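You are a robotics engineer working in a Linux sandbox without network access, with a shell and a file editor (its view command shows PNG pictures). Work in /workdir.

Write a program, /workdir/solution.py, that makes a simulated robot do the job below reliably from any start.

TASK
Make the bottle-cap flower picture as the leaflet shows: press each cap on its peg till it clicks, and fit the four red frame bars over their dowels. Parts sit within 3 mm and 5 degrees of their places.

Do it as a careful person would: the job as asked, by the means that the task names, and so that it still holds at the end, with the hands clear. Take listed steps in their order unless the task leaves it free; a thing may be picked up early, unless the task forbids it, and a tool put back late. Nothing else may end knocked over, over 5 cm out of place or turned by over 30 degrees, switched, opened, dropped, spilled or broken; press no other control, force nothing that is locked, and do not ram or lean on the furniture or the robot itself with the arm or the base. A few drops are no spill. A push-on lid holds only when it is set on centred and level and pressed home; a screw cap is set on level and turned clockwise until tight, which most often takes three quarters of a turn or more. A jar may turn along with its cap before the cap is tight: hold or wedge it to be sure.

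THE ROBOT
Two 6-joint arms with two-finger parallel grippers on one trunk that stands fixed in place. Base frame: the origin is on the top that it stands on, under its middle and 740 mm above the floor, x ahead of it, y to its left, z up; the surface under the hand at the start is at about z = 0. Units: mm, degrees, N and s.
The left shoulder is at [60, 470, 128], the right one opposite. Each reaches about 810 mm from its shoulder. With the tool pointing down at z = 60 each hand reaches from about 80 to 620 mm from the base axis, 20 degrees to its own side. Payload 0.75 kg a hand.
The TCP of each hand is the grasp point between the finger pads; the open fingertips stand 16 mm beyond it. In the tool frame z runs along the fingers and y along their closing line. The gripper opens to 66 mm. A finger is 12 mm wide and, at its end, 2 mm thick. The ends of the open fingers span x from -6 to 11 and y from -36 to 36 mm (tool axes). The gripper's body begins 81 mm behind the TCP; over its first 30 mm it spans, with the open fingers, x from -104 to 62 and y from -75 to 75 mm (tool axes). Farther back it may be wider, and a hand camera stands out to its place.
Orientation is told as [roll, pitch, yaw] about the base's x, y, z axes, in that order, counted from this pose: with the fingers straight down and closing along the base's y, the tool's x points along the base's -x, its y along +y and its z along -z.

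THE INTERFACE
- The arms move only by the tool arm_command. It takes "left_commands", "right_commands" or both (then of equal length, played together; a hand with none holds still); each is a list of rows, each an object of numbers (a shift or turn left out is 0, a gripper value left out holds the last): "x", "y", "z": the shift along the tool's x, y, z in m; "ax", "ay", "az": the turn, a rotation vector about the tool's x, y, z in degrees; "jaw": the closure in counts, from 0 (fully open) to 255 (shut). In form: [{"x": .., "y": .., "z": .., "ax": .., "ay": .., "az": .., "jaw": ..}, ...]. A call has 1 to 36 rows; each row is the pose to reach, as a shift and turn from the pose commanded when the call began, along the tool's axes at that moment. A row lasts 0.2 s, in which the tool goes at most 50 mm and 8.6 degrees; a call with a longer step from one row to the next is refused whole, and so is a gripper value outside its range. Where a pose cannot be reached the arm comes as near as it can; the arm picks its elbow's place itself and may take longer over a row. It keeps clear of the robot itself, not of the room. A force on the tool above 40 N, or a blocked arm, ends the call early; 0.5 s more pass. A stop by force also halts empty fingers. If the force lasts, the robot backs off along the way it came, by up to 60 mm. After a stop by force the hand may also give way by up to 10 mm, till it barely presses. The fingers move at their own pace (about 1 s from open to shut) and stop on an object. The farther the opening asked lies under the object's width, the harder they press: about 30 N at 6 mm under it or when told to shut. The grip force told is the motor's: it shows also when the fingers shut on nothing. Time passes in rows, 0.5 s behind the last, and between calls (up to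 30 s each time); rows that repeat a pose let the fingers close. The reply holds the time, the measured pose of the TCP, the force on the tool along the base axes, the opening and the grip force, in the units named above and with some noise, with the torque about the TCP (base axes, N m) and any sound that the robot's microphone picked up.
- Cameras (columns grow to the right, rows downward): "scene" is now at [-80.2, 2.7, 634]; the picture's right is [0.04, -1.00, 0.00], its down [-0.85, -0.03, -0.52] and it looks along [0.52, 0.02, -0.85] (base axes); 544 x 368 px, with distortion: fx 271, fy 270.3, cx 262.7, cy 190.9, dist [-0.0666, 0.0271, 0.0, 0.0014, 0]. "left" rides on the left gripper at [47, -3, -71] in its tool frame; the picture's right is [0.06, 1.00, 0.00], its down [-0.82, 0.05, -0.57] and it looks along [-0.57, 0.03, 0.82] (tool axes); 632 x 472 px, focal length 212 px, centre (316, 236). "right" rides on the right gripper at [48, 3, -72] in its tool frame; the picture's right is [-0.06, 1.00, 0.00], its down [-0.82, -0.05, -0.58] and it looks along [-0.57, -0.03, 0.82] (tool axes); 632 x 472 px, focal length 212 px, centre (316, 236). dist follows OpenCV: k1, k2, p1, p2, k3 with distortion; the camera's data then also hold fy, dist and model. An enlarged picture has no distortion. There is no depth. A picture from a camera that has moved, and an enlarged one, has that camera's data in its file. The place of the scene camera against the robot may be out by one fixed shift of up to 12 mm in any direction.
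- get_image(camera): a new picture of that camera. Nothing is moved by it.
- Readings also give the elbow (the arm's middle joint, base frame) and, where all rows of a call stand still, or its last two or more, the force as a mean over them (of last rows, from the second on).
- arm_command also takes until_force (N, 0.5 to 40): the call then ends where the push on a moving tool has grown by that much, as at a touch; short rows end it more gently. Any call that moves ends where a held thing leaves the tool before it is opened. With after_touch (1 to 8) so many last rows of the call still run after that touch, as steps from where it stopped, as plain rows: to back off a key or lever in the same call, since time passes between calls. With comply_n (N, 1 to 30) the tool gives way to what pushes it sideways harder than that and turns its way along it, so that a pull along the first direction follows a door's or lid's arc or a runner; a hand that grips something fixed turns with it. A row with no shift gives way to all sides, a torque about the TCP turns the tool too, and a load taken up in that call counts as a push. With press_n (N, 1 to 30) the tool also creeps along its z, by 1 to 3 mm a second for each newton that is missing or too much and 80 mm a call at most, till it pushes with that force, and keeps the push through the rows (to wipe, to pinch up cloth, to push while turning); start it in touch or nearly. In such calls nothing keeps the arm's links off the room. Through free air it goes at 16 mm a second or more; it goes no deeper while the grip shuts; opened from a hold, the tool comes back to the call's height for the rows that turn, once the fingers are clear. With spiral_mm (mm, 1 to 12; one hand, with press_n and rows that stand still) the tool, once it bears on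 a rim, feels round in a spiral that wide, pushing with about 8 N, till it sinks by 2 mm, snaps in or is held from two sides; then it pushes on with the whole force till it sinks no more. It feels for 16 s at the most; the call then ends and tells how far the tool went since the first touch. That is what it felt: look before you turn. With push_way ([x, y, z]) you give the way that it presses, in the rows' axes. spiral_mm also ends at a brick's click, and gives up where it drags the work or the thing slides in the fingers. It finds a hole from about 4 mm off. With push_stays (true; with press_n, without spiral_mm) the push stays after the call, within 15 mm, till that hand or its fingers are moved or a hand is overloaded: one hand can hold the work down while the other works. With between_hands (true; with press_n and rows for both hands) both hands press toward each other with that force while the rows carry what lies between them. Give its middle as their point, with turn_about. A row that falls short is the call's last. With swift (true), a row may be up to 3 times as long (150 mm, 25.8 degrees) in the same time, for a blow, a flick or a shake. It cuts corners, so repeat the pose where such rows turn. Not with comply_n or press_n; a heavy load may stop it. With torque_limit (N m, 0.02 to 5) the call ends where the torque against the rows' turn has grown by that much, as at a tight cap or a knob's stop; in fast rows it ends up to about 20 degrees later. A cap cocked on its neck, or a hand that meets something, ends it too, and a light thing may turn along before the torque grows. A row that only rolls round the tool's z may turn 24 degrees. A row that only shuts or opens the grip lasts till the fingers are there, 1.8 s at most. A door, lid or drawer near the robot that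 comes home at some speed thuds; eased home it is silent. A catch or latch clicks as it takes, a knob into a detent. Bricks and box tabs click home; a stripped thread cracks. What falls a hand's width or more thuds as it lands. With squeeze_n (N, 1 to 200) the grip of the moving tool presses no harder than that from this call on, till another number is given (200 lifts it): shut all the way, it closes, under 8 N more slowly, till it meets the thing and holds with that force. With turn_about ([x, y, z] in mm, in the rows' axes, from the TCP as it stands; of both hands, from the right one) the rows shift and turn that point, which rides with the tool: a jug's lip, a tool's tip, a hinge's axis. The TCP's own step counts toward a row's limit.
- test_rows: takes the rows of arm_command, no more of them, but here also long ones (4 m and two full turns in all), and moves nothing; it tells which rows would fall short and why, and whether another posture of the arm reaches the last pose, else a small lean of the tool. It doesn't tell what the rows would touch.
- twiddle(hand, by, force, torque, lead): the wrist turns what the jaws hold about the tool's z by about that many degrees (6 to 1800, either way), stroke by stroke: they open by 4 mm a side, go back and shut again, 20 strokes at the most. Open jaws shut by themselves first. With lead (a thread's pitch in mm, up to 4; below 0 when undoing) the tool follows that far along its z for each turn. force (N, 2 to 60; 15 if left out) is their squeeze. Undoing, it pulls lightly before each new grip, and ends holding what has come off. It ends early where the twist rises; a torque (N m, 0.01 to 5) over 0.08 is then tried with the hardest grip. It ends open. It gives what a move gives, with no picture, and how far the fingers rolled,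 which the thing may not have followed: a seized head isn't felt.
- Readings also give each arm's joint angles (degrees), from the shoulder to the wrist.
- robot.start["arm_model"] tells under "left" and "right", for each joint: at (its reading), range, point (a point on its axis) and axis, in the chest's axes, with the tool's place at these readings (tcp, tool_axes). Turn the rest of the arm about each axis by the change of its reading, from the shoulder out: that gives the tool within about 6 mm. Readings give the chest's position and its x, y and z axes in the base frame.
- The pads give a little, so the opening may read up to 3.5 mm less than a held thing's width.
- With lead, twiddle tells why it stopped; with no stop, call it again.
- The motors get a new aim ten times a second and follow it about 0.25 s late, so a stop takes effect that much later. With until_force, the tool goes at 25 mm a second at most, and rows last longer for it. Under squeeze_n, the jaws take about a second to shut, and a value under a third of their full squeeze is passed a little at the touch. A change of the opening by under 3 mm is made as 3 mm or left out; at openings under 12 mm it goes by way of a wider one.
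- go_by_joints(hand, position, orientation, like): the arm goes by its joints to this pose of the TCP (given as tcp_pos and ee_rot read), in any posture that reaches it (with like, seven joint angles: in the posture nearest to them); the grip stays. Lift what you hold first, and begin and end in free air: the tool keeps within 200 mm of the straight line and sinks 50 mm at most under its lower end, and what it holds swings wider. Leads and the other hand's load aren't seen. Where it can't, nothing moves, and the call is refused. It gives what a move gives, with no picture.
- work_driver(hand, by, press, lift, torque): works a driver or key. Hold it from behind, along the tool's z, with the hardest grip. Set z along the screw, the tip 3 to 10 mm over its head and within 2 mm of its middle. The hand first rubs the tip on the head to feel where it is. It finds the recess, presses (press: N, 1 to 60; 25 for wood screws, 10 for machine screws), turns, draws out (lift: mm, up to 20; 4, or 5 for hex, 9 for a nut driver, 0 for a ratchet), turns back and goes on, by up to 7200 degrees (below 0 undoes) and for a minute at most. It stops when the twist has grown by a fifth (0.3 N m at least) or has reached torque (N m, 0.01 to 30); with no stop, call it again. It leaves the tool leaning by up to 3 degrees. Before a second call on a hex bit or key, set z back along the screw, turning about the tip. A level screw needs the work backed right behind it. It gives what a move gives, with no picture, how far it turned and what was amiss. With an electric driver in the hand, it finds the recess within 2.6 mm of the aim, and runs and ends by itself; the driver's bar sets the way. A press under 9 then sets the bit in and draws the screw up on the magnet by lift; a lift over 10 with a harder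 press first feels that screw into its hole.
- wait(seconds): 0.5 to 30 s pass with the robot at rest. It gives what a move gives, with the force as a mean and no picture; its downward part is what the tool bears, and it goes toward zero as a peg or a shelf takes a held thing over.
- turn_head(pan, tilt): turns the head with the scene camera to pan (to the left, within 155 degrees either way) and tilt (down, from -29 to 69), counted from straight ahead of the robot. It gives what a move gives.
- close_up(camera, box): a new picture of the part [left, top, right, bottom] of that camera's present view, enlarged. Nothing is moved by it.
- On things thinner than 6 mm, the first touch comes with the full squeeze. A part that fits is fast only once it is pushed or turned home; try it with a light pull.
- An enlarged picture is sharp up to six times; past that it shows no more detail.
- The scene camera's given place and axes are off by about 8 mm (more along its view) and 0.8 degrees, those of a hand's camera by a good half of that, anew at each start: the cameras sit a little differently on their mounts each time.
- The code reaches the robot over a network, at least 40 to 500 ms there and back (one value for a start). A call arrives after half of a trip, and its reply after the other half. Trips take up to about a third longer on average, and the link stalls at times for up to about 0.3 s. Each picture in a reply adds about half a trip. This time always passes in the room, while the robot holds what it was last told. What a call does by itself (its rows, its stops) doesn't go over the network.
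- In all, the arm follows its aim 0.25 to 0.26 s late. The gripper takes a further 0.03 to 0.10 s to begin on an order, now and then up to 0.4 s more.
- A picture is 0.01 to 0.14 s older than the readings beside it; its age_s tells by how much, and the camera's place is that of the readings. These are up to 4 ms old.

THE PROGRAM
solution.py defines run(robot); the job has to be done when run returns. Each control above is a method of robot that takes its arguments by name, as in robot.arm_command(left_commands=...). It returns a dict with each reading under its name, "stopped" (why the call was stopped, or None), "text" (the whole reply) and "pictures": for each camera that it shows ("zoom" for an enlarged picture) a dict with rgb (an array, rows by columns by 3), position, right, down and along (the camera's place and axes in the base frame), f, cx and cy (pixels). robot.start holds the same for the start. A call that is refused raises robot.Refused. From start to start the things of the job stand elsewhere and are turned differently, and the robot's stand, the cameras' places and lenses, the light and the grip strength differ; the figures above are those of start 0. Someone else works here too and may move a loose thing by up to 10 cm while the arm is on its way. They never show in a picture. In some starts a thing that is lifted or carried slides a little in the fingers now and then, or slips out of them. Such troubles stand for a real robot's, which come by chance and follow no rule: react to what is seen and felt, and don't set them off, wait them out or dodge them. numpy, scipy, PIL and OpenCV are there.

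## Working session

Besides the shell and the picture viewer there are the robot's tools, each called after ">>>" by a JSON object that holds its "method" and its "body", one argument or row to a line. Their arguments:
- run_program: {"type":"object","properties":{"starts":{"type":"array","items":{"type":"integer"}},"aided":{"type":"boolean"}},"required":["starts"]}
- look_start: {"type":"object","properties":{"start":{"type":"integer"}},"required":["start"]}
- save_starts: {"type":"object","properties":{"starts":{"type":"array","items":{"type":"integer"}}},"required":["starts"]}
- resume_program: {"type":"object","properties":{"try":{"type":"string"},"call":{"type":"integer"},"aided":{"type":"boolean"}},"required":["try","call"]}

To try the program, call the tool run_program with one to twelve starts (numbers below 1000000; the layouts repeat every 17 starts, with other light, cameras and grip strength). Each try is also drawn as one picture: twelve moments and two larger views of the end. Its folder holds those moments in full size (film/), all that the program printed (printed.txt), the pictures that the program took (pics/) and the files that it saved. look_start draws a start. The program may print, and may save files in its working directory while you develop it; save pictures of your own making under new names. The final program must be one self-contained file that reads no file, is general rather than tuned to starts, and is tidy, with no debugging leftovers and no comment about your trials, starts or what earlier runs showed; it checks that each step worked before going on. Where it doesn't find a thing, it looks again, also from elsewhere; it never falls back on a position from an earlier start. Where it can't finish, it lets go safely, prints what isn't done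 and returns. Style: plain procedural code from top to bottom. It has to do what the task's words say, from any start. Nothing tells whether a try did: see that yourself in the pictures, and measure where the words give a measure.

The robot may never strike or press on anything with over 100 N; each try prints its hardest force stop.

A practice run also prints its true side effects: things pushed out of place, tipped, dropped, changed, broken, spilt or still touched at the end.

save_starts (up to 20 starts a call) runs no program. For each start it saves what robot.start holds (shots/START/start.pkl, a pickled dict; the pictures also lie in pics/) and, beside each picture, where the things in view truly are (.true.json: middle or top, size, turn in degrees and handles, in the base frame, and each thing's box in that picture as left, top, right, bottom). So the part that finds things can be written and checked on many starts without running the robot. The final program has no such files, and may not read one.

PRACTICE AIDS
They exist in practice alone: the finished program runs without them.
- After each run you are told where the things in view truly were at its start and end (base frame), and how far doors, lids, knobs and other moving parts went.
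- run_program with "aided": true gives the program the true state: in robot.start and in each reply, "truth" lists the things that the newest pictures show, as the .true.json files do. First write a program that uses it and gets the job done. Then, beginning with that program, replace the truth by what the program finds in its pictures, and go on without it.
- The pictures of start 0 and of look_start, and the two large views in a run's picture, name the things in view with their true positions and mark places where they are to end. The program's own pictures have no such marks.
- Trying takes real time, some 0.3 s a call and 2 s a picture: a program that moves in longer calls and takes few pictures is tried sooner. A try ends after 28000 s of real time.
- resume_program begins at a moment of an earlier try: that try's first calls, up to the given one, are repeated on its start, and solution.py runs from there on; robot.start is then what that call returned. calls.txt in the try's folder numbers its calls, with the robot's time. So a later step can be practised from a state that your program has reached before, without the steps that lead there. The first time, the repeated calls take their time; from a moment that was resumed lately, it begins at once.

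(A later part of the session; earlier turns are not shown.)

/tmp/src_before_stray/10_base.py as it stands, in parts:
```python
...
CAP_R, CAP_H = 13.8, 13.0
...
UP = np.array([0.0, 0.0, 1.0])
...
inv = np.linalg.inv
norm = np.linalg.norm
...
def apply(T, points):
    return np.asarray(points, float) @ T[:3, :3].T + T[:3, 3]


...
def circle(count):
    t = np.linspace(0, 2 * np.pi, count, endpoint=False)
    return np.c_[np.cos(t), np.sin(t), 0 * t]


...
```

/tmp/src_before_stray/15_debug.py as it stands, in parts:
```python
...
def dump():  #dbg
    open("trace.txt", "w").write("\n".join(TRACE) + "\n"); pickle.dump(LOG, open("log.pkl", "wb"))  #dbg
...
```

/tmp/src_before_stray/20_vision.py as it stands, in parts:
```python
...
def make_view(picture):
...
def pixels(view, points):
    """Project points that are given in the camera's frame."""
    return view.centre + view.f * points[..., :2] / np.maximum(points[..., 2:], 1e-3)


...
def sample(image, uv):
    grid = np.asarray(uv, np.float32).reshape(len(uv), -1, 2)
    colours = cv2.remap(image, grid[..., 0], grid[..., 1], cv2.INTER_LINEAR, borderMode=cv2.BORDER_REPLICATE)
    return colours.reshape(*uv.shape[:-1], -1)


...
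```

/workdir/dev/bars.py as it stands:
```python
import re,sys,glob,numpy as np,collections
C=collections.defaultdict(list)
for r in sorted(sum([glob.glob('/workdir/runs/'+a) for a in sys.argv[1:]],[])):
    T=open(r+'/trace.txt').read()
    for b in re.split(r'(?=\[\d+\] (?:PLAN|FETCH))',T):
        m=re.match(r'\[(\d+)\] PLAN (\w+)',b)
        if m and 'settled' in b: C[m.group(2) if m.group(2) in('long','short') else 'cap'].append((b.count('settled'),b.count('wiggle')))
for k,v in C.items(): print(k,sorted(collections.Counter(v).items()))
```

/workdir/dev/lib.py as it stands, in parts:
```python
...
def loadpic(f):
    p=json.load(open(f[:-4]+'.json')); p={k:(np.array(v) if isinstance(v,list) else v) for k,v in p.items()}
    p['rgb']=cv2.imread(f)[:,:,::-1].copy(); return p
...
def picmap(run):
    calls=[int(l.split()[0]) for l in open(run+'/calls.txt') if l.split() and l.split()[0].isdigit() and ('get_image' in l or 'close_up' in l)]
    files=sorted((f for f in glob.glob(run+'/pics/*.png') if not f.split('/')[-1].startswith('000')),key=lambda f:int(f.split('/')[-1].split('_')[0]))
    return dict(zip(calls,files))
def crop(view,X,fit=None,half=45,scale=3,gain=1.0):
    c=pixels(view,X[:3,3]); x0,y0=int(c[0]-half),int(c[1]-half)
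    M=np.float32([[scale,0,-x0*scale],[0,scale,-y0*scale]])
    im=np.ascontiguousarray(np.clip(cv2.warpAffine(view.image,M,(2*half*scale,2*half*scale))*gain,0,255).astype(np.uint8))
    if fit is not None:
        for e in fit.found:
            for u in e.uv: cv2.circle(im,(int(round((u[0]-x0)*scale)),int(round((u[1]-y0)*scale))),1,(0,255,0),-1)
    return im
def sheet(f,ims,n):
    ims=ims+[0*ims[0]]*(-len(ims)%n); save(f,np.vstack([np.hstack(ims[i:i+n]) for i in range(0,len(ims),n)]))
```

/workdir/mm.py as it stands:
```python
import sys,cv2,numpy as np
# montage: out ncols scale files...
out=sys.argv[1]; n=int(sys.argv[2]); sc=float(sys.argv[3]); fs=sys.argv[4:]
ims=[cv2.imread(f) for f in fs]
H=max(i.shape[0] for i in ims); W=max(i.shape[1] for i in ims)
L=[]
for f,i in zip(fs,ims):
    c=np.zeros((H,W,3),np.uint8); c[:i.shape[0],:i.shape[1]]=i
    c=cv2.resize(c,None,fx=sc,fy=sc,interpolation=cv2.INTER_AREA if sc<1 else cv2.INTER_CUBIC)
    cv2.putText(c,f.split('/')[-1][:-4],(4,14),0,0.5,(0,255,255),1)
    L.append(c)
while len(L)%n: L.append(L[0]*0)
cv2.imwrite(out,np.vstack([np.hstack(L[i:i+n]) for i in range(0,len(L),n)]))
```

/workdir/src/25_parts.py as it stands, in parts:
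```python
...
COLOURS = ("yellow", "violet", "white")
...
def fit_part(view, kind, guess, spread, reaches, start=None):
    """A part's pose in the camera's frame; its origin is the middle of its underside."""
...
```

>>> {"method": "run_program", "body": {
  "starts": [1,3,6,9,10,14]
}}

```text
start 1: the program ran to its end; ended at 1986 s after 1069 calls; force stops 0; side effects: none; picture: runs/024_start1/film.png
truly, at the start (base frame, mm): long frame bar middle [350.0, 185.0, 7.0], turned -2.0 degrees; long frame bar middle [389.0, -233.0, 7.0], turned 1.0 degrees; short frame bar middle [371.0, 323.0, 7.0], turned -177.0 degrees; short frame bar middle [387.0, -315.0, 7.0], turned -12.0 degrees; yellow bottle cap middle [182.0, -197.0, 7.0], turned 154.0 degrees; yellow bottle cap middle [290.0, 272.0, 7.0], turned 174.0 degrees; violet bottle cap middle [573.0, -307.0, 7.0], turned -73.0 degrees; violet bottle cap middle [322.0, 376.0, 7.0], turned -133.0 degrees; violet bottle cap middle [232.0, 273.0, 7.0], turned 115.0 degrees; violet bottle cap middle [300.0, -477.0, 7.0], turned -133.0 degrees; violet bottle cap middle [602.0, -397.0, 7.0], turned 87.0 degrees; white bottle cap middle [368.0, -452.0, 7.0], turned -60.0 degrees; white bottle cap middle [447.0, -470.0, 7.0], turned 75.0 degrees; white bottle cap middle [491.0, 438.0, 7.0], turned -95.0 degrees; white bottle cap middle [372.0, 240.0, 7.0], turned -32.0 degrees; white bottle cap middle [472.0, 254.0, 7.0], turned -126.0 degrees
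truly, at the end (base frame, mm): long frame bar middle [238.0, -15.0, 22.0], turned -90.0 degrees; long frame bar middle [451.0, -14.0, 22.0], turned 90.0 degrees; short frame bar middle [344.0, 136.0, 22.0], turned -180.0 degrees; short frame bar middle [345.0, -166.0, 22.0], turned 0.0 degrees; yellow bottle cap middle [379.0, -67.0, 22.0], turned 135.0 degrees; yellow bottle cap middle [374.0, 59.0, 22.0], turned 150.0 degrees; violet bottle cap middle [263.0, -4.0, 29.0], turned -94.0 degrees; violet bottle cap middle [392.0, 26.0, 22.0], turned 173.0 degrees; violet bottle cap middle [412.0, 66.0, 22.0], turned 143.0 degrees; violet bottle cap middle [340.0, 76.0, 22.0], turned -45.0 degrees; violet bottle cap middle [348.0, 32.0, 22.0], turned 117.0 degrees; white bottle cap middle [416.0, -73.0, 22.0], turned -41.0 degrees; white bottle cap middle [384.0, -104.0, 22.0], turned 131.0 degrees; white bottle cap middle [345.0, -83.0, 22.0], turned -112.0 degrees; white bottle cap middle [352.0, -39.0, 22.0], turned -59.0 degrees; white bottle cap middle [396.0, -33.0, 22.0], turned -179.0 degrees
48 Setback: the yellow part is not where it lay
245 Setback: DROP violet [408. -41.]
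270 Setback: DROP violet [331. -37.]
358 Setback: DROP violet [309.  43.]
371 Setback: the violet part is not where it lay
384 Setback: the violet part is not where it lay
422 Setback: the violet part is not where it lay
432 Setback: the violet part is not where it lay
448 Setback: the stray violet part cannot be reached
505 Setback: DROP white [ 412. -171.]
750 Setback: DROP long [241. -19.]
905 Setback: DROP violet [335.  53.]
915 Setback: the violet part is not where it lay
No violet part lies ready.
925 Setback: the violet part is not where it lay
No violet part lies ready.
935 Setback: the violet part is not where it lay
No violet part lies ready.
945 Setback: the violet part is not where it lay
No violet part lies ready.
No violet part lies ready.
No violet part lies ready.
No violet part lies ready.
No violet part lies ready.
No violet part lies ready.
Not done: the violet cap at (35, 112) on the board.
cpu 73

start 3: the program ran to its end; ended at 3974 s after 2129 calls; force stops 0; side effects: none; picture: runs/024_start3/film.png
truly, at the start (base frame, mm): long frame bar middle [389.0, 253.0, 7.0], turned -1.0 degrees; long frame bar middle [382.0, -181.0, 7.0], turned -3.0 degrees; short frame bar middle [301.0, 329.0, 7.0], turned -7.0 degrees; short frame bar middle [492.0, -301.0, 7.0], turned 170.0 degrees; yellow bottle cap middle [199.0, -271.0, 7.0], turned -150.0 degrees; yellow bottle cap middle [354.0, 503.0, 7.0], turned -69.0 degrees; violet bottle cap middle [191.0, -457.0, 7.0], turned -71.0 degrees; violet bottle cap middle [476.0, 344.0, 7.0], turned -164.0 degrees; violet bottle cap middle [391.0, 400.0, 7.0], turned 70.0 degrees; violet bottle cap middle [550.0, -386.0, 7.0], turned 142.0 degrees; violet bottle cap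 middle [400.0, -234.0, 7.0], turned 78.0 degrees; white bottle cap middle [343.0, -316.0, 7.0], turned 76.0 degrees; white bottle cap middle [373.0, -491.0, 7.0], turned 61.0 degrees; white bottle cap middle [466.0, 507.0, 7.0], turned 131.0 degrees; white bottle cap middle [509.0, 188.0, 7.0], turned 123.0 degrees; white bottle cap middle [440.0, 560.0, 7.0], turned 177.0 degrees
truly, at the end (base frame, mm): long frame bar middle [449.0, 35.0, 22.0], turned -90.0 degrees; long frame bar middle [237.0, 36.0, 22.0], turned 90.0 degrees; short frame bar middle [343.0, 186.0, 22.0], turned 0.0 degrees; short frame bar middle [342.0, -116.0, 22.0], turned 180.0 degrees; yellow bottle cap middle [165.0, -61.0, 7.0], turned -121.0 degrees; yellow bottle cap middle [373.0, 109.0, 22.0], turned -119.0 degrees; violet bottle cap middle [301.0, -77.0, 22.0], turned 2.0 degrees; violet bottle cap middle [339.0, 126.0, 22.0], turned 126.0 degrees; violet bottle cap middle [411.0, 116.0, 22.0], turned 54.0 degrees; violet bottle cap middle [378.0, 147.0, 22.0], turned -88.0 degrees; violet bottle cap middle [391.0, 75.0, 22.0], turned 129.0 degrees; white bottle cap middle [414.0, -24.0, 22.0], turned 68.0 degrees; white bottle cap middle [382.0, -55.0, 22.0], turned -169.0 degrees; white bottle cap middle [343.0, -34.0, 22.0], turned 107.0 degrees; white bottle cap middle [303.0, 43.0, 22.0], turned -150.0 degrees; white bottle cap middle [395.0, 17.0, 22.0], turned 79.0 degrees
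102 Setback: DROP yellow [321. -75.]
112 Setback: the yellow part is not where it lay
125 Setback: the yellow part is not where it lay
151 Setback: DROP yellow [196. -27.]
247 Setback: the yellow part would not go on
363 Setback: the yellow part would not go on
455 Setback: DROP violet [425. 158.]
465 Setback: the violet part is not where it lay
551 Setback: the violet part is not where it lay
608 Setback: DROP violet [253.  67.]
864 Setback: DROP white [448. 220.]
916 Setback: DROP white [309.  59.]
1039 Setback: the left arm fell short (stopped in row 6 (left hand): the held t)
1264 Setback: the yellow part would not go on
1286 Setback: the yellow part is not where it lay
1385 Setback: the yellow part would not go on
1470 Setback: the yellow part would not go on
1575 Setback: the yellow part would not go on
1679 Setback: the yellow part would not go on
1787 Setback: the yellow part would not go on
1891 Setback: the yellow part would not go on
1996 Setback: the yellow part would not go on
2108 Setback: the yellow part would not go on
Not done: the yellow cap at (34, -52) on the board.
cpu 133

start 6: the program ran to its end; ended at 6364 s after 3490 calls; force stops 0; side effects: none; picture: runs/024_start6/film.png
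truly, at the start (base frame, mm): long frame bar middle [356.0, 186.0, 7.0], turned 3.0 degrees; long frame bar middle [325.0, -227.0, 7.0], turned 8.0 degrees; short frame bar middle [386.0, 274.0, 7.0], turned -175.0 degrees; short frame bar middle [355.0, -292.0, 7.0], turned -1.0 degrees; yellow bottle cap middle [474.0, -375.0, 7.0], turned 111.0 degrees; yellow bottle cap middle [231.0, 462.0, 7.0], turned -101.0 degrees; violet bottle cap middle [201.0, -480.0, 7.0], turned 150.0 degrees; violet bottle cap middle [454.0, 449.0, 7.0], turned -169.0 degrees; violet bottle cap middle [498.0, 93.0, 7.0], turned -54.0 degrees; violet bottle cap middle [101.0, -314.0, 7.0], turned -39.0 degrees; violet bottle cap middle [264.0, -357.0, 7.0], turned -19.0 degrees; white bottle cap middle [561.0, -388.0, 7.0], turned -106.0 degrees; white bottle cap middle [527.0, -321.0, 7.0], turned 160.0 degrees; white bottle cap middle [438.0, 349.0, 7.0], turned -51.0 degrees; white bottle cap middle [382.0, 329.0, 7.0], turned 136.0 degrees; white bottle cap middle [369.0, 438.0, 7.0], turned 133.0 degrees
truly, at the end (base frame, mm): long frame bar middle [238.0, -16.0, 22.0], turned -90.0 degrees; long frame bar middle [450.0, -15.0, 22.0], turned 90.0 degrees; short frame bar middle [344.0, 135.0, 22.0], turned -180.0 degrees; short frame bar middle [344.0, -167.0, 22.0], turned 0.0 degrees; yellow bottle cap middle [378.0, -67.0, 22.0], turned 145.0 degrees; yellow bottle cap middle [374.0, 59.0, 22.0], turned 172.0 degrees; violet bottle cap middle [201.0, -480.0, 7.0], turned 150.0 degrees; violet bottle cap middle [411.0, 65.0, 22.0], turned 175.0 degrees; violet bottle cap middle [392.0, 25.0, 22.0], turned -120.0 degrees; violet bottle cap middle [149.0, -30.0, 7.0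], turned 37.0 degrees; violet bottle cap middle [347.0, 31.0, 22.0], turned 8.0 degrees; white bottle cap middle [416.0, -74.0, 22.0], turned -97.0 degrees; white bottle cap middle [384.0, -105.0, 22.0], turned -154.0 degrees; white bottle cap middle [344.0, -84.0, 22.0], turned -74.0 degrees; white bottle cap middle [352.0, -40.0, 22.0], turned 101.0 degrees; white bottle cap middle [396.0, -34.0, 22.0], turned 54.0 degrees
215 Setback: DROP violet [ 415. -191.]
265 Setback: the violet part is not where it lay
290 Setback: DROP violet [246. -77.]
314 Setback: DROP violet [297. -60.]
408 Setback: the violet part would not go on
447 Setback: DROP violet [310.  -9.]
488 Setback: the violet part is not where it lay
511 Setback: DROP violet [389.  87.]
631 Setback: the violet part would not go on
726 Setback: the violet part would not go on
833 Setback: the violet part would not go on
1145 Setback: the violet part would not go on
1227 Setback: the violet part would not go on
1261 Setback: DROP violet [ 324. -125.]
1301 Setback: the violet part is not where it lay
1616 Setback: the violet part would not go on
1736 Setback: the violet part would not go on
1855 Setback: the violet part would not go on
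1968 Setback: the violet part would not go on
2070 Setback: the violet part would not go on
2169 Setback: the violet part would not go on
2281 Setback: the violet part would not go on
2373 Setback: the violet part would not go on
2463 Setback: the violet part would not go on
2563 Setback: the violet part would not go on
2673 Setback: the violet part would not go on
2772 Setback: the violet part would not go on
2866 Setback: the violet part would not go on
2954 Setback: the violet part would not go on
3043 Setback: the violet part would not go on
3062 Setback: the violet part is not where it lay
3163 Setback: the violet part would not go on
3268 Setback: the violet part would not go on
3380 Setback: the violet part would not go on
3469 Setback: the violet part would not go on
Not done: the violet cap at (-4, 91) on the board.
Not done: the violet cap at (35, 112) on the board.
cpu 135

start 9: the program ran to its end; ended at 3216 s after 1665 calls; force stops 0; side effects: none; picture: runs/024_start9/film.png
truly, at the start (base frame, mm): long frame bar middle [344.0, 246.0, 7.0], turned -3.0 degrees; long frame bar middle [296.0, -186.0, 7.0], turned -178.0 degrees; short frame bar middle [386.0, 485.0, 7.0], turned 29.0 degrees; short frame bar middle [298.0, -318.0, 7.0], turned 106.0 degrees; yellow bottle cap middle [93.0, 17.0, 7.0], turned -48.0 degrees; yellow bottle cap middle [372.0, 360.0, 7.0], turned 19.0 degrees; violet bottle cap middle [413.0, -287.0, 7.0], turned -120.0 degrees; violet bottle cap middle [303.0, 307.0, 7.0], turned 49.0 degrees; violet bottle cap middle [444.0, 366.0, 7.0], turned -26.0 degrees; violet bottle cap middle [528.0, -370.0, 7.0], turned 78.0 degrees; violet bottle cap middle [193.0, -277.0, 7.0], turned -24.0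 degrees; white bottle cap middle [256.0, -462.0, 7.0], turned -58.0 degrees; white bottle cap middle [399.0, -389.0, 7.0], turned 149.0 degrees; white bottle cap middle [292.0, 381.0, 7.0], turned 101.0 degrees; white bottle cap middle [230.0, 531.0, 7.0], turned -62.0 degrees; white bottle cap middle [445.0, 167.0, 7.0], turned -83.0 degrees
truly, at the end (base frame, mm): long frame bar middle [400.0, 34.0, 22.0], turned -90.0 degrees; long frame bar middle [188.0, 35.0, 22.0], turned -90.0 degrees; short frame bar middle [293.0, 186.0, 22.0], turned 0.0 degrees; short frame bar middle [294.0, -117.0, 22.0], turned 0.0 degrees; yellow bottle cap middle [328.0, -17.0, 22.0], turned -57.0 degrees; yellow bottle cap middle [323.0, 109.0, 22.0], turned -43.0 degrees; violet bottle cap middle [341.0, 75.0, 22.0], turned -62.0 degrees; violet bottle cap middle [361.0, 115.0, 22.0], turned 60.0 degrees; violet bottle cap middle [289.0, 125.0, 22.0], turned -73.0 degrees; violet bottle cap middle [297.0, 81.0, 22.0], turned -123.0 degrees; violet bottle cap middle [147.0, 47.0, 7.0], turned 113.0 degrees; white bottle cap middle [333.0, -55.0, 22.0], turned 26.0 degrees; white bottle cap middle [365.0, -24.0, 22.0], turned 155.0 degrees; white bottle cap middle [293.0, -34.0, 22.0], turned 125.0 degrees; white bottle cap middle [301.0, 10.0, 22.0], turned -156.0 degrees; white bottle cap middle [254.0, 43.0, 22.0], turned -142.0 degrees
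98 Setback: DROP yellow [287.   6.]
240 Setback: DROP violet [354. -25.]
430 Setback: DROP white [339. -65.]
662 Setback: DROP violet [ 245. -103.]
684 Setback: DROP violet [248. -69.]
706 Setback: DROP violet [243. -96.]
720 Setback: the violet part is not where it lay
799 Setback: the violet part would not go on
1056 Setback: the violet part would not go on
1074 Setback: the violet part is not where it lay
1113 Setback: the violet part is not where it lay
1194 Setback: the violet part would not go on
1212 Setback: the violet part is not where it lay
1355 Setback: the violet part would not go on
1378 Setback: the violet part is not where it lay
1454 Setback: the violet part would not go on
1545 Setback: the violet part would not go on
1645 Setback: the violet part would not go on
Not done: the violet cap at (-42, -112) on the board.
cpu 58

start 10: the program ran to its end; ended at 3710 s after 2238 calls; force stops 0; side effects: none; picture: runs/024_start10/film.png
truly, at the start (base frame, mm): long frame bar middle [336.0, 191.0, 7.0], turned 5.0 degrees; long frame bar middle [374.0, -209.0, 7.0], turned 0.0 degrees; short frame bar middle [291.0, 448.0, 7.0], turned 173.0 degrees; short frame bar middle [207.0, -302.0, 7.0], turned -23.0 degrees; yellow bottle cap middle [583.0, -306.0, 7.0], turned -127.0 degrees; yellow bottle cap middle [513.0, 417.0, 7.0], turned 5.0 degrees; violet bottle cap middle [222.0, -400.0, 7.0], turned 152.0 degrees; violet bottle cap middle [216.0, 278.0, 7.0], turned 46.0 degrees; violet bottle cap middle [401.0, 305.0, 7.0], turned 95.0 degrees; violet bottle cap middle [467.0, -510.0, 7.0], turned 143.0 degrees; violet bottle cap middle [318.0, -464.0, 7.0], turned -116.0 degrees; white bottle cap middle [384.0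, -411.0, 7.0], turned -169.0 degrees; white bottle cap middle [512.0, -350.0, 7.0], turned -173.0 degrees; white bottle cap middle [444.0, 252.0, 7.0], turned 81.0 degrees; white bottle cap middle [328.0, 368.0, 7.0], turned -133.0 degrees; white bottle cap middle [258.0, 394.0, 7.0], turned 66.0 degrees
truly, at the end (base frame, mm): long frame bar middle [240.0, -18.0, 22.0], turned -90.0 degrees; long frame bar middle [452.0, -16.0, 22.0], turned 90.0 degrees; short frame bar middle [345.0, 133.0, 22.0], turned -180.0 degrees; short frame bar middle [347.0, -169.0, 22.0], turned 0.0 degrees; yellow bottle cap middle [380.0, -69.0, 22.0], turned -68.0 degrees; yellow bottle cap middle [375.0, 57.0, 22.0], turned -28.0 degrees; violet bottle cap middle [305.0, -130.0, 22.0], turned 163.0 degrees; violet bottle cap middle [413.0, 64.0, 22.0], turned 92.0 degrees; violet bottle cap middle [394.0, 23.0, 22.0], turned 53.0 degrees; violet bottle cap middle [380.0, 94.0, 22.0], turned -134.0 degrees; violet bottle cap middle [349.0, 29.0, 22.0], turned -80.0 degrees; white bottle cap middle [306.0, -10.0, 22.0], turned 56.0 degrees; white bottle cap middle [418.0, -76.0, 22.0], turned 173.0 degrees; white bottle cap middle [354.0, -42.0, 22.0], turned 64.0 degrees; white bottle cap middle [346.0, -86.0, 22.0], turned -122.0 degrees; white bottle cap middle [398.0, -36.0, 22.0], turned 65.0 degrees
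53 Setback: the yellow part is not where it lay
144 Setback: DROP violet [438. 161.]
329 Setback: DROP violet [463. -10.]
389 Setback: DROP white [435. -83.]
399 Setback: the white part is not where it lay
448 Setback: the white part is not where it lay
495 Setback: the stray white part cannot be reached
520 Setback: DROP white [409.  16.]
532 Setback: the white part is not where it lay
No white part lies ready.
No white part lies ready.
No white part lies ready.
No white part lies ready.
No white part lies ready.
786 Setback: DROP violet [ 319. -160.]
933 Setback: the long part would not go on
1064 Setback: the long part would not go on
1166 Setback: the long part would not go on
1169 Setback: DROP long [359. 138.]
1179 Setback: the long part is not where it lay
1283 Setback: the long part would not go on
1435 Setback: the long part would not go on
1614 Setback: the short part would not go on
1723 Setback: the short part would not go on
1842 Setback: the short part would not go on
1970 Setback: the short part would not go on
2081 Setback: the short part would not go on
The picture is finished.
cpu 111

start 14: the program ran to its end; ended at 2440 s after 1352 calls; force stops 0; side effects: pic cap10 on the floor; picture: runs/024_start14/film.png
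truly, at the start (base frame, mm): long frame bar middle [282.0, 194.0, 7.0], turned -2.0 degrees; long frame bar middle [359.0, -211.0, 7.0], turned 4.0 degrees; short frame bar middle [376.0, 236.0, 7.0], turned -1.0 degrees; short frame bar middle [285.0, -258.0, 7.0], turned -1.0 degrees; yellow bottle cap middle [387.0, -337.0, 7.0], turned -85.0 degrees; yellow bottle cap middle [408.0, 282.0, 7.0], turned 78.0 degrees; violet bottle cap middle [512.0, -37.0, 7.0], turned -112.0 degrees; violet bottle cap middle [339.0, 358.0, 7.0], turned 125.0 degrees; violet bottle cap middle [216.0, 258.0, 7.0], turned -108.0 degrees; violet bottle cap middle [516.0, -376.0, 7.0], turned 41.0 degrees; violet bottle cap middle [193.0, -351.0, 7.0], turned -84.0 degrees; white bottle cap middle [373.0, -506.0, 7.0], turned 13.0 degrees; white bottle cap middle [323.0, -380.0, 7.0], turned 101.0 degrees; white bottle cap middle [257.0, 429.0, 7.0], turned -115.0 degrees; white bottle cap middle [481.0, 362.0, 7.0], turned 128.0 degrees; white bottle cap middle [391.0, 479.0, 7.0], turned 177.0 degrees
truly, at the end (base frame, mm): long frame bar middle [237.0, -13.0, 22.0], turned -90.0 degrees; long frame bar middle [449.0, -15.0, 22.0], turned 90.0 degrees; short frame bar middle [344.0, 137.0, 22.0], turned 0.0 degrees; short frame bar middle [342.0, -166.0, 22.0], turned 0.0 degrees; yellow bottle cap middle [377.0, -67.0, 22.0], turned -58.0 degrees; yellow bottle cap middle [374.0, 59.0, 22.0], turned 84.0 degrees; violet bottle cap middle [379.0, 97.0, 22.0], turned -112.0 degrees; violet bottle cap middle [411.0, 66.0, 22.0], turned 142.0 degrees; violet bottle cap middle [391.0, 26.0, 22.0], turned -86.0 degrees; violet bottle cap middle [347.0, 32.0, 22.0], turned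 60.0 degrees; violet bottle cap middle [301.0, -126.0, 22.0], turned -67.0 degrees; white bottle cap middle [261.0, -40.0, 22.0], turned 143.0 degrees; white bottle cap middle [414.0, -73.0, 22.0], turned 104.0 degrees; white bottle cap middle [382.0, -104.0, 22.0], turned 30.0 degrees; white bottle cap middle [351.0, -39.0, 22.0], turned 119.0 degrees; white bottle cap middle [343.0, -83.0, 22.0], turned -31.0 degrees
143 Setback: DROP violet [371. 115.]
342 Setback: DROP white [ 408. -134.]
365 Setback: DROP white [ 397. -110.]
373 Setback: the stray white part cannot be reached
391 Setback: DROP white [478. 102.]
399 Setback: the stray white part cannot be reached
436 Setback: the stray white part cannot be reached
492 Setback: DROP long [199.  -9.]
515 Setback: DROP white [217. 131.]
No white part lies ready.
No white part lies ready.
No white part lies ready.
No white part lies ready.
No white part lies ready.
No white part lies ready.
No white part lies ready.
No white part lies ready.
No white part lies ready.
No white part lies ready.
No white part lies ready.
No white part lies ready.
No white part lies ready.
No white part lies ready.
No white part lies ready.
No white part lies ready.
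No white part lies ready.
No white part lies ready.
No white part lies ready.
No white part lies ready.
No white part lies ready.
No white part lies ready.
No white part lies ready.
No white part lies ready.
No white part lies ready.
No white part lies ready.
No white part lies ready.
No white part lies ready.
No white part lies ready.
No white part lies ready.
Not done: the white cap at (52, -18) on the board.
Not done: the white cap at (-40, 8) on the board.
cpu 197
```

```bash
cd /workdir && cat dev/pics.py && python dev/bars.py 'runs/024_*' 2>&1 | tail -30 && grep -n "" runs/024_start10/trace.txt | awk -F'[][]' '$2>=840 && $2<=935' | cut -c1-200 | head -70
```

```text
exec(open('/workdir/dev/lib.py').read())
import subprocess
fs=[]
for a in sys.argv[3:]:
    r,ns=a.split(':'); PM=picmap('runs/'+r); fs+=[PM[min(PM,key=lambda k:abs(k-int(n)))] for n in ns.split(',')]
subprocess.run(['python3','mm.py','v/a.png',sys.argv[1],sys.argv[2]]+fs)
372:[841] take long right miss 0.65 [0.35 0.39 0.12 0.35 0.08 0.08]
373:[843] width 17.0
374:[847] load [0.77 1.0 0.83] [0.06 -0.16 -0.47 0.04 -0.18 -0.04]
375:[847] board 0.5 176 [0.35 -0.01 -0.5 -0.09 -0.09 -0.05]
376:[855] settled 0.88 15.26
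377:[856]   lower 12.0 [110.64 -0.01 14.28] [-1.8 -1.6 1.8]
378:[857]   lower 10.0 [110.8 -0.89 14.61] [1.8 2.2 7.1]
379:[858]   wiggle [114.56 1.07 15.05] [4.8 4.1 7.1]
380:[862] load [0.76 1.0 0.79] [-0.02 -0.0 0.16 -0.04 0.31 -0.24]
381:[862] board 0.49 172 [0.01 -0.24 -0.39 -0.09 -0.07 0.01]
382:[870] settled 0.93 14.89
383:[871]   lower 12.0 [111.23 0.88 14.89] [4.5 4.8 6.2]
384:[872]   lower 10.0 [111.33 0.88 14.89] [-2.5 -2.4 2.6]
385:[873]   wiggle [113.85 -0.22 14.94] [6.0 5.7 6.4]
386:[877] load [0.78 1.0 0.92] [0.01 0.02 0.21 0.02 0.54 0.04]
387:[877] board 0.49 176 [0.03 0.35 -0.14 -0.05 -0.03 -0.03]
388:[885] settled 0.62 14.88
389:[886]   lower 12.0 [110.0 -0.11 13.44] [-3.8 -5.8 2.1]
390:[887]   lower 10.0 [110.82 -0.97 14.2] [1.6 1.4 5.5]
391:[888]   wiggle [113.6 0.21 14.79] [2.1 2.7 5.0]
392:[890] load [0.79 1.0 0.83] [0.09 0.03 0.27 0.0 0.42 0.03]
393:[890] board 0.49 169 [0.04 -0.22 -0.26 -0.09 0.0 -0.04]
394:[898] settled 1.06 14.55
395:[899]   lower 12.0 [110.58 -0.19 13.17] [7.4 7.8 -0.3]
396:[900]   lower 10.0 [110.96 0.71 12.14] [-0.8 0.4 3.3]
397:[901]   lower 7.0 [110.86 -0.13 10.35] [1.4 0.4 3.4]
398:[902]   wiggle [110.67 0.45 8.74] [-4.2 -3.8 -0.6]
399:[903]   lower 0 [111.64 0.2 7.62] [-0.5 -0.3 8.0]
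400:[904]   bar 6.7 [-6.6 -5.8 14.3] 
401:[906] load [0.73 1.0 0.58] [0.02 -0.05 -0.16 0.01 2.73 -0.12]
402:[906] board 0.49 168 [-0.29 0.14 -0.19 -0.12 0.0 -0.02]
403:[913] settled 0.23 15.18
404:[914]   lower 12.0 [110.82 -0.37 13.97] [-0.3 0.7 1.5]
405:[915]   lower 10.0 [109.54 -1.5 11.13] [-4.8 -2.6 1.8]
406:[916]   lower 7.0 [110.44 -1.56 10.12] [-3.7 -4.6 1.3]
407:[917]   wiggle [109.43 -0.76 8.05] [-7.8 -6.5 -0.6]
408:[918]   lower 0 [109.94 -1.64 7.21] [3.2 -0.4 9.9]
409:[919]   bar 6.09 [-4.9 -6.2 14.2] 
410:[921] load [0.74 1.0 0.25] [0.04 -0.0 -0.03 0.01 2.69 0.02]
411:[921] board 0.5 173 [-0.25 -0.46 -0.49 -0.07 -0.05 -0.11]
412:[928] settled 0.26 15.86
413:[929]   lower 12.0 [110.82 0.53 13.92] [1.7 1.0 4.6]
414:[930]   lower 10.0 [111.03 0.53 13.72] [-1.8 -0.4 6.3]
415:[931]   wiggle [111.47 1.3 8.68] [-1.9 -0.7 0.9]
416:[932]   lower 0 [112.06 0.86 8.27] [-0.6 -0.8 11.1]
417:[933]   bar 6.5 [-6.5 -7.4 14.6] 
418:[933] SETBACK the long part would not go on
```

View /workdir/runs/024_start10/film.png

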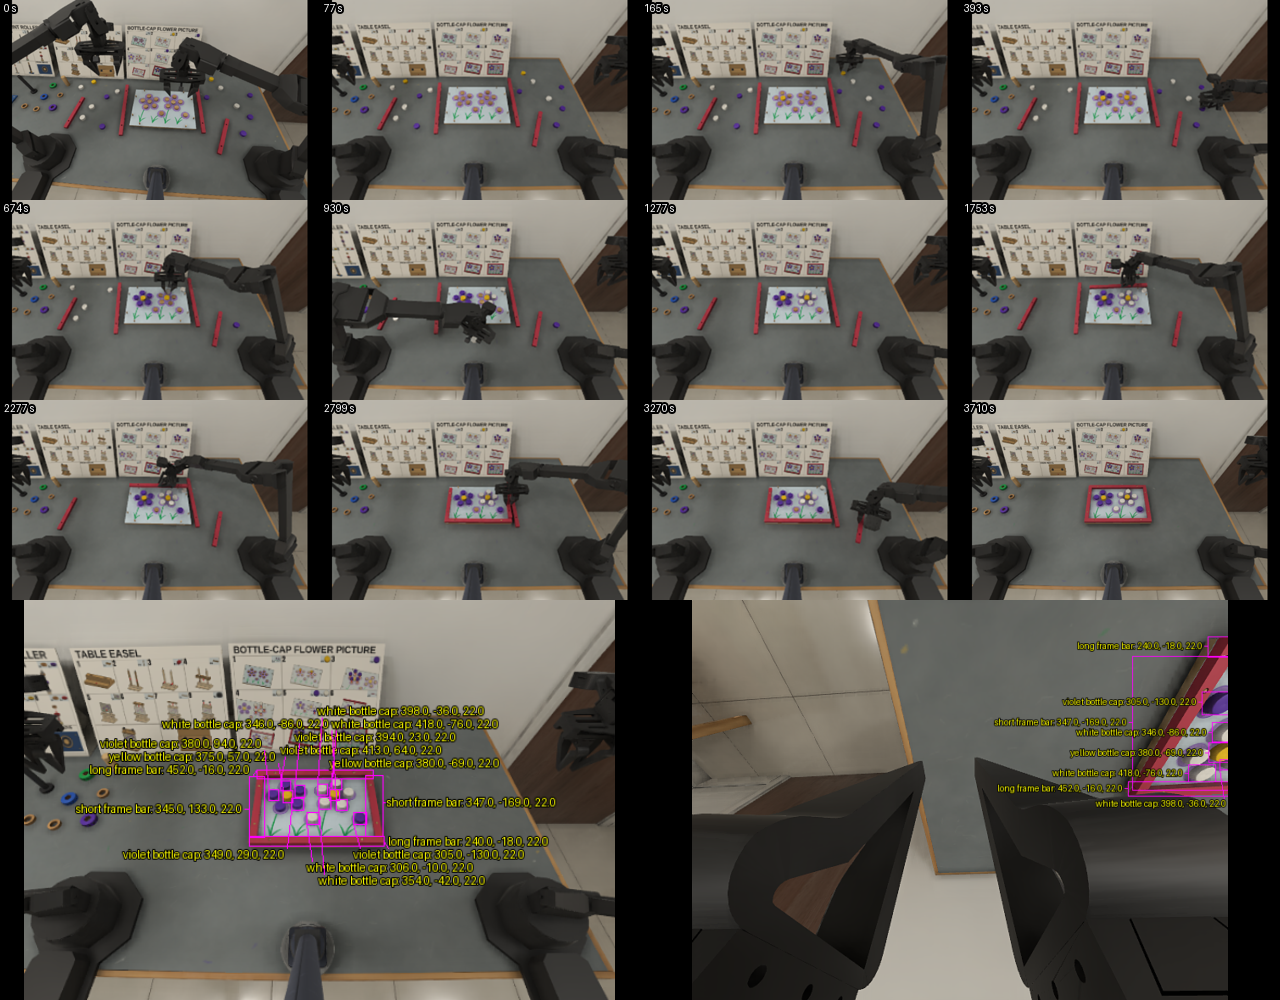

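```bash
cd /workdir && awk -F'[][]' '$2>=1030 && $2<=1060' runs/024_start3/trace.txt | cut -c1-330; grep -l "held t" runs/*/trace.txt runs/*/printed.txt 2>/dev/null; cat dev/lib.py; ls runs/024_start14/pics | tail -12; grep -h "parts\|FETCH\|SETBACK" runs/024_start14/trace.txt | cut -c1-150 | sed -n 1,40p
```

```text
[1030] table True 1.16 0.89 [-3.6 1.4 14.3]
[1030] locate long [1.0 1.0 1.0] [-0.27 0.0 -0.2 0.0 -0.07 0.0]
[1036] take long left miss 0.65 [0.51 -0.08 -0.57 -0.01 -0.15 -0.17]
[1038] width 16.8
[1039] STOP t: 1855.6
[1039] SETBACK the left arm fell short (stopped in row 6 (left hand): the held t)
[1047] parts [1, 0, 0, 2, 2] [] missing [0, 0, 0, 0, 0]
[1047] PLAN long None 5.12 5.12
[1047]  plan left False [383.3 268.7 0.0 0.0 0.0 -0.2] [-19.82 0.0 20.65 0.0 170.01 0.0] [440.5 49.15 15.0 -0.0 -0.0 -90.24]
[1049] locate long [1.0 1.0 0.96] [-1.69 -0.17 0.2 0.0 0.01 0.12]
[1052] locate long [1.0 1.0 1.0] [-0.33 -0.08 0.9 -0.0 -0.08 -0.0]
[1055] table True 0.91 1.1 [-0.9 0.3 10.4]
[1055] locate long [1.0 1.0 1.0] [-0.52 0.0 0.25 -0.0 -0.04 -0.0]
[1057] take long left miss 0.57 [0.48 0.2 -0.45 -0.0 -0.16 0.06]
[1059] width 16.8
runs/024_start3/trace.txt
runs/018_start15/printed.txt
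runs/024_start3/printed.txt
import glob,pickle,json,sys
exec(''.join(open(f).read() for f in sorted(glob.glob('/workdir/src/[0-8]*.py'))))
def loadpic(f):
    p=json.load(open(f[:-4]+'.json')); p={k:(np.array(v) if isinstance(v,list) else v) for k,v in p.items()}
    p['rgb']=cv2.imread(f)[:,:,::-1].copy(); return p
def save(f,im):
    im=np.clip(im,0,255).astype(np.uint8); cv2.imwrite(f,im[:,:,::-1] if im.ndim==3 else im)
np.set_printoptions(suppress=True,linewidth=200,precision=3)
def picmap(run):
    calls=[int(l.split()[0]) for l in open(run+'/calls.txt') if l.split() and l.split()[0].isdigit() and ('get_image' in l or 'close_up' in l)]
    files=sorted((f for f in glob.glob(run+'/pics/*.png') if not f.split('/')[-1].startswith('000')),key=lambda f:int(f.split('/')[-1].split('_')[0]))
    return dict(zip(calls,files))
def crop(view,X,fit=None,half=45,scale=3,gain=1.0):
    c=pixels(view,X[:3,3]); x0,y0=int(c[0]-half),int(c[1]-half)
    M=np.float32([[scale,0,-x0*scale],[0,scale,-y0*scale]])
    im=np.ascontiguousarray(np.clip(cv2.warpAffine(view.image,M,(2*half*scale,2*half*scale))*gain,0,255).astype(np.uint8))
    if fit is not None:
        for e in fit.found:
            for u in e.uv: cv2.circle(im,(int(round((u[0]-x0)*scale)),int(round((u[1]-y0)*scale))),1,(0,255,0),-1)
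    return im
def sheet(f,ims,n):
    ims=ims+[0*ims[0]]*(-len(ims)%n); save(f,np.vstack([np.hstack(ims[i:i+n]) for i in range(0,len(ims),n)]))
924_left.json
924_left.png
938_left.json
938_left.png
952_left.json
952_left.png
972_left.json
972_left.png
976_left.json
976_left.png
991_left.json
991_left.png
[8] parts [2, 6, 6, 2, 2] [] missing [0, 0, 0, 0, 0]
[143] SETBACK DROP violet [371. 115.]
[151] parts [0, 6, 6, 2, 2] [] missing [0, 0, 0, 0, 0]
[342] SETBACK DROP white [ 408. -134.]
[350] parts [0, 1, 5, 2, 2] [] missing [0, 0, 0, 0, 0]
[365] SETBACK DROP white [ 397. -110.]
[373] parts [0, 1, 5, 2, 2] [('white', [451.0, -206.0]), ('long', [365.0, -201.0])] missing [0, 0, 0, 0, 0]
[373] FETCH white inf
[373] FETCH white inf
[373] FETCH white inf
[373] SETBACK the stray white part cannot be reached
[376] parts [0, 1, 5, 2, 2] [('white', [451.0, -207.0]), ('long', [366.0, -201.0])] missing [0, 0, 0, 0, 0]
[391] SETBACK DROP white [478. 102.]
[399] parts [0, 1, 5, 2, 2] [('white', [451.0, -206.0]), ('long', [366.0, -201.0])] missing [0, 0, 0, 0, 0]
[399] FETCH white inf
[399] FETCH white inf
[399] FETCH white inf
[399] SETBACK the stray white part cannot be reached
[402] parts [0, 1, 5, 2, 2] [('white', [451.0, -206.0]), ('long', [365.0, -201.0])] missing [0, 0, 0, 0, 0]
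[436] FETCH white inf
[436] FETCH white inf
[436] FETCH white inf
[436] SETBACK the stray white part cannot be reached
[444] parts [0, 1, 4, 2, 2] [('long', [365.0, -201.0])] missing [0, 0, 0, 0, 0]
[476] FETCH long 7.1
[492] SETBACK DROP long [199.  -9.]
[500] parts [0, 1, 2, 2, 2] [('long', [293.0, -84.0])] missing [0, 0, 1, 0, 0]
[515] SETBACK DROP white [217. 131.]
[523] parts [0, 1, 1, 2, 2] [('long', [293.0, -84.0])] missing [0, 0, 2, 0, 0]
[523] FETCH long 9.44
[553] parts [0, 1, 1, 2, 2] [] missing [0, 0, 2, 0, 0]
[596] parts [0, 1, 0, 2, 2] [] missing [0, 0, 2, 0, 0]
[598] parts [0, 1, 0, 2, 2] [] missing [0, 0, 2, 0, 0]
[600] parts [0, 1, 0, 2, 2] [] missing [0, 0, 2, 0, 0]
[602] parts [0, 1, 0, 2, 2] [] missing [0, 0, 2, 0, 0]
[605] parts [0, 1, 0, 2, 2] [] missing [0, 0, 2, 0, 0]
[607] parts [0, 1, 0, 2, 2] [] missing [0, 0, 2, 0, 0]
[609] parts [0, 1, 0, 2, 2] [] missing [0, 0, 2, 0, 0]
[611] parts [0, 1, 0, 2, 2] [] missing [0, 0, 2, 0, 0]
[614] parts [0, 1, 0, 2, 2] [] missing [0, 0, 2, 0, 0]
```

```bash
cd /workdir && grep -A3 "\[1039\] STOP" runs/024_start3/trace.txt | cut -c1-500; grep "held t" runs/018_start15/printed.txt | cut -c1-300; python dev/pics.py 3 0.62 024_start14:371,521,1349 024_start10:529,1167 024_start1:912
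```

```text
[1039] STOP t: 1855.6
left_tcp_pos: [387.4, 256.9, 60.6]
left_ee_rot: [3.2, -19.5, -3.2]
left_force: [-0.7, 1.1, 0.3]
<run_path>.Setback: the left arm fell short: stopped in row 6 (left hand): the held thing left the tool; the commanded pose is now the measured one
```

View /workdir/v/a.png

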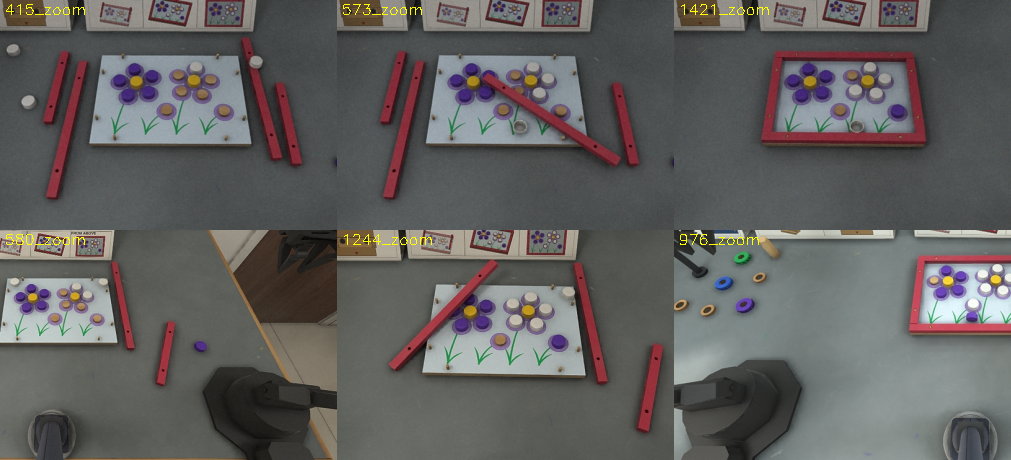

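```bash
cd /workdir && tail -5 runs/018_start15/calls.txt | cut -c1-200; tail -12 runs/018_start15/printed.txt | cut -c1-200; tail -5 runs/018_start15/trace.txt | cut -c1-200;  sed -n '1038,1041p' runs/024_start3/calls.txt | cut -c1-260; grep -c "" runs/*/calls.txt | awk -F: '{s+=$2} END {print s}'; grep -h "take " runs/*/trace.txt | wc -l
```

```text
629 925.6 s arm_command
630 927.0 s arm_command
631 927.7 s arm_command
632 928.9 s arm_command
633 931.0 s arm_command
    ~~~~^^^^^^
  File "solution.py", line 1047, in take
    move(arm, raised(at, CARRY_HEIGHT) @ inv(held), 10)
    ~~~~^^^^^^^^^^^^^^^^^^^^^^^^^^^^^^^^^^^^^^^^^^^^^^^
  File "solution.py", line 633, in move
    return follow(arm, [joints(arm, between(start, goal, s)) for s in eased(count + 1)], width)
  File "solution.py", line 621, in follow
    send(arm, commands + commands[-1:], width)
    ~~~~^^^^^^^^^^^^^^^^^^^^^^^^^^^^^^^^^^^^^^
  File "solution.py", line 605, in send
    raise Setback(f"the {arm.name} arm fell short: {arm.reply['stopped'] or 'out of reach'}")
<run_path>.Setback: the left arm fell short: stopped in row 6 (left hand): the held thing left the tool; the commanded pose is now the measured one
[17] locate long [1.0 1.0 1.0] [-1.91 -0.08 0.54 -0.0 -0.13 0.07]
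[20] table True -0.3 -0.06 [-3.2 1.1 9.6]
[20] locate long [1.0 1.0 1.0] [-0.49 0.0 0.21 -0.0 -0.09 -0.01]
[29] take long left miss 0.41 [-0.09 -0.14 0.29 -0.0 0.01 -0.13]
[31] width 17.1
1038 1853.3 s arm_command
1039 1855.6 s arm_command
1040 1857.1 s arm_command
1041 1858.1 s go_by_joints
43906
842
```

```bash
cd /workdir && cat > dev/c19.py <<'EOF'
exec(open('/workdir/dev/lib.py').read())
rows=[]
for run in sorted(glob.glob('runs/02[234]_*')):
    try: L=pickle.load(open(run+'/log.pkl','rb'))
    except Exception as e: continue
    PM=picmap(run); last=None
    for e in L:
        if e[0]!='locate' or e[2] not in COLOURS: continue
        _,call,kind,eye,guess,at,stray=e
        if call not in PM or call==last: continue
        last=call
        view=make_view(loadpic(PM[call]))
        X=inv(eye)@at
        fit=fit_part(view,kind,X,[1,1,.1,1e-4,1e-4,1e-4],(2,))
        if fit.share<0.4: continue
        r=np.linspace(1,11,11)[:,None,None]
        P=apply(X,r*circle(36)+CAP_H*UP)
        l=np.log(sample(view.image,pixels(view,P)).sum(-1)+18)
        rim=np.log(sample(view.image,pixels(view,apply(X,np.array([12.3,12.8,13.3])[:,None,None]*circle(36)+CAP_H*UP))).sum(-1)+18).max(0)
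        rows.append((run[5:],call,kind,stray,fit.share,np.percentile(l,90)-np.percentile(l,10),np.median(rim-l[-2]),np.median(rim)-np.median(l),norm(X[:3,3]),crop(view,X,half=40,scale=1)))
pickle.dump(rows,open('v/c19.pkl','wb'))
EOF
python dev/c19.py; cat > dev/c20.py <<'EOF'
exec(open('/workdir/dev/lib.py').read())
rows=pickle.load(open('v/c19.pkl','rb'))
up=[r for r in rows if r[0].startswith('022')]
for k in COLOURS:
    a=np.array([r[4:8] for r in up if r[2]==k]); print(k,len(a)); print(np.percentile(a,[0,5,50,95,100],axis=0).T)
o=sorted([r for r in rows if not r[0].startswith('022')],key=lambda r:-r[7])
ims=[]
for r in o[:96]+o[96:240:3]:
    im=r[-1].copy(); cv2.putText(im,'%.2f'%r[7],(1,10),0,0.35,(0,255,0),1); ims.append(im)
sheet('v/b.png',ims,16)
EOF
python dev/c20.py
```

```text
yellow 46
[[ 0.764  0.892  1.     1.     1.   ]
 [ 0.027  0.035  0.081  0.174  0.213]
 [-0.005 -0.003  0.02   0.056  0.072]
 [-0.038 -0.017  0.019  0.082  0.126]]
violet 153
[[ 0.583  0.864  1.     1.     1.   ]
 [ 0.026  0.038  0.08   0.231  0.284]
 [-0.082 -0.037  0.007  0.109  0.176]
 [-0.083 -0.035  0.008  0.147  0.238]]
white 146
[[ 0.403  1.     1.     1.     1.   ]
 [ 0.002  0.023  0.074  0.202  0.517]
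 [-0.092 -0.033 -0.004  0.023  0.046]
 [-0.107 -0.059 -0.004  0.051  0.246]]
```

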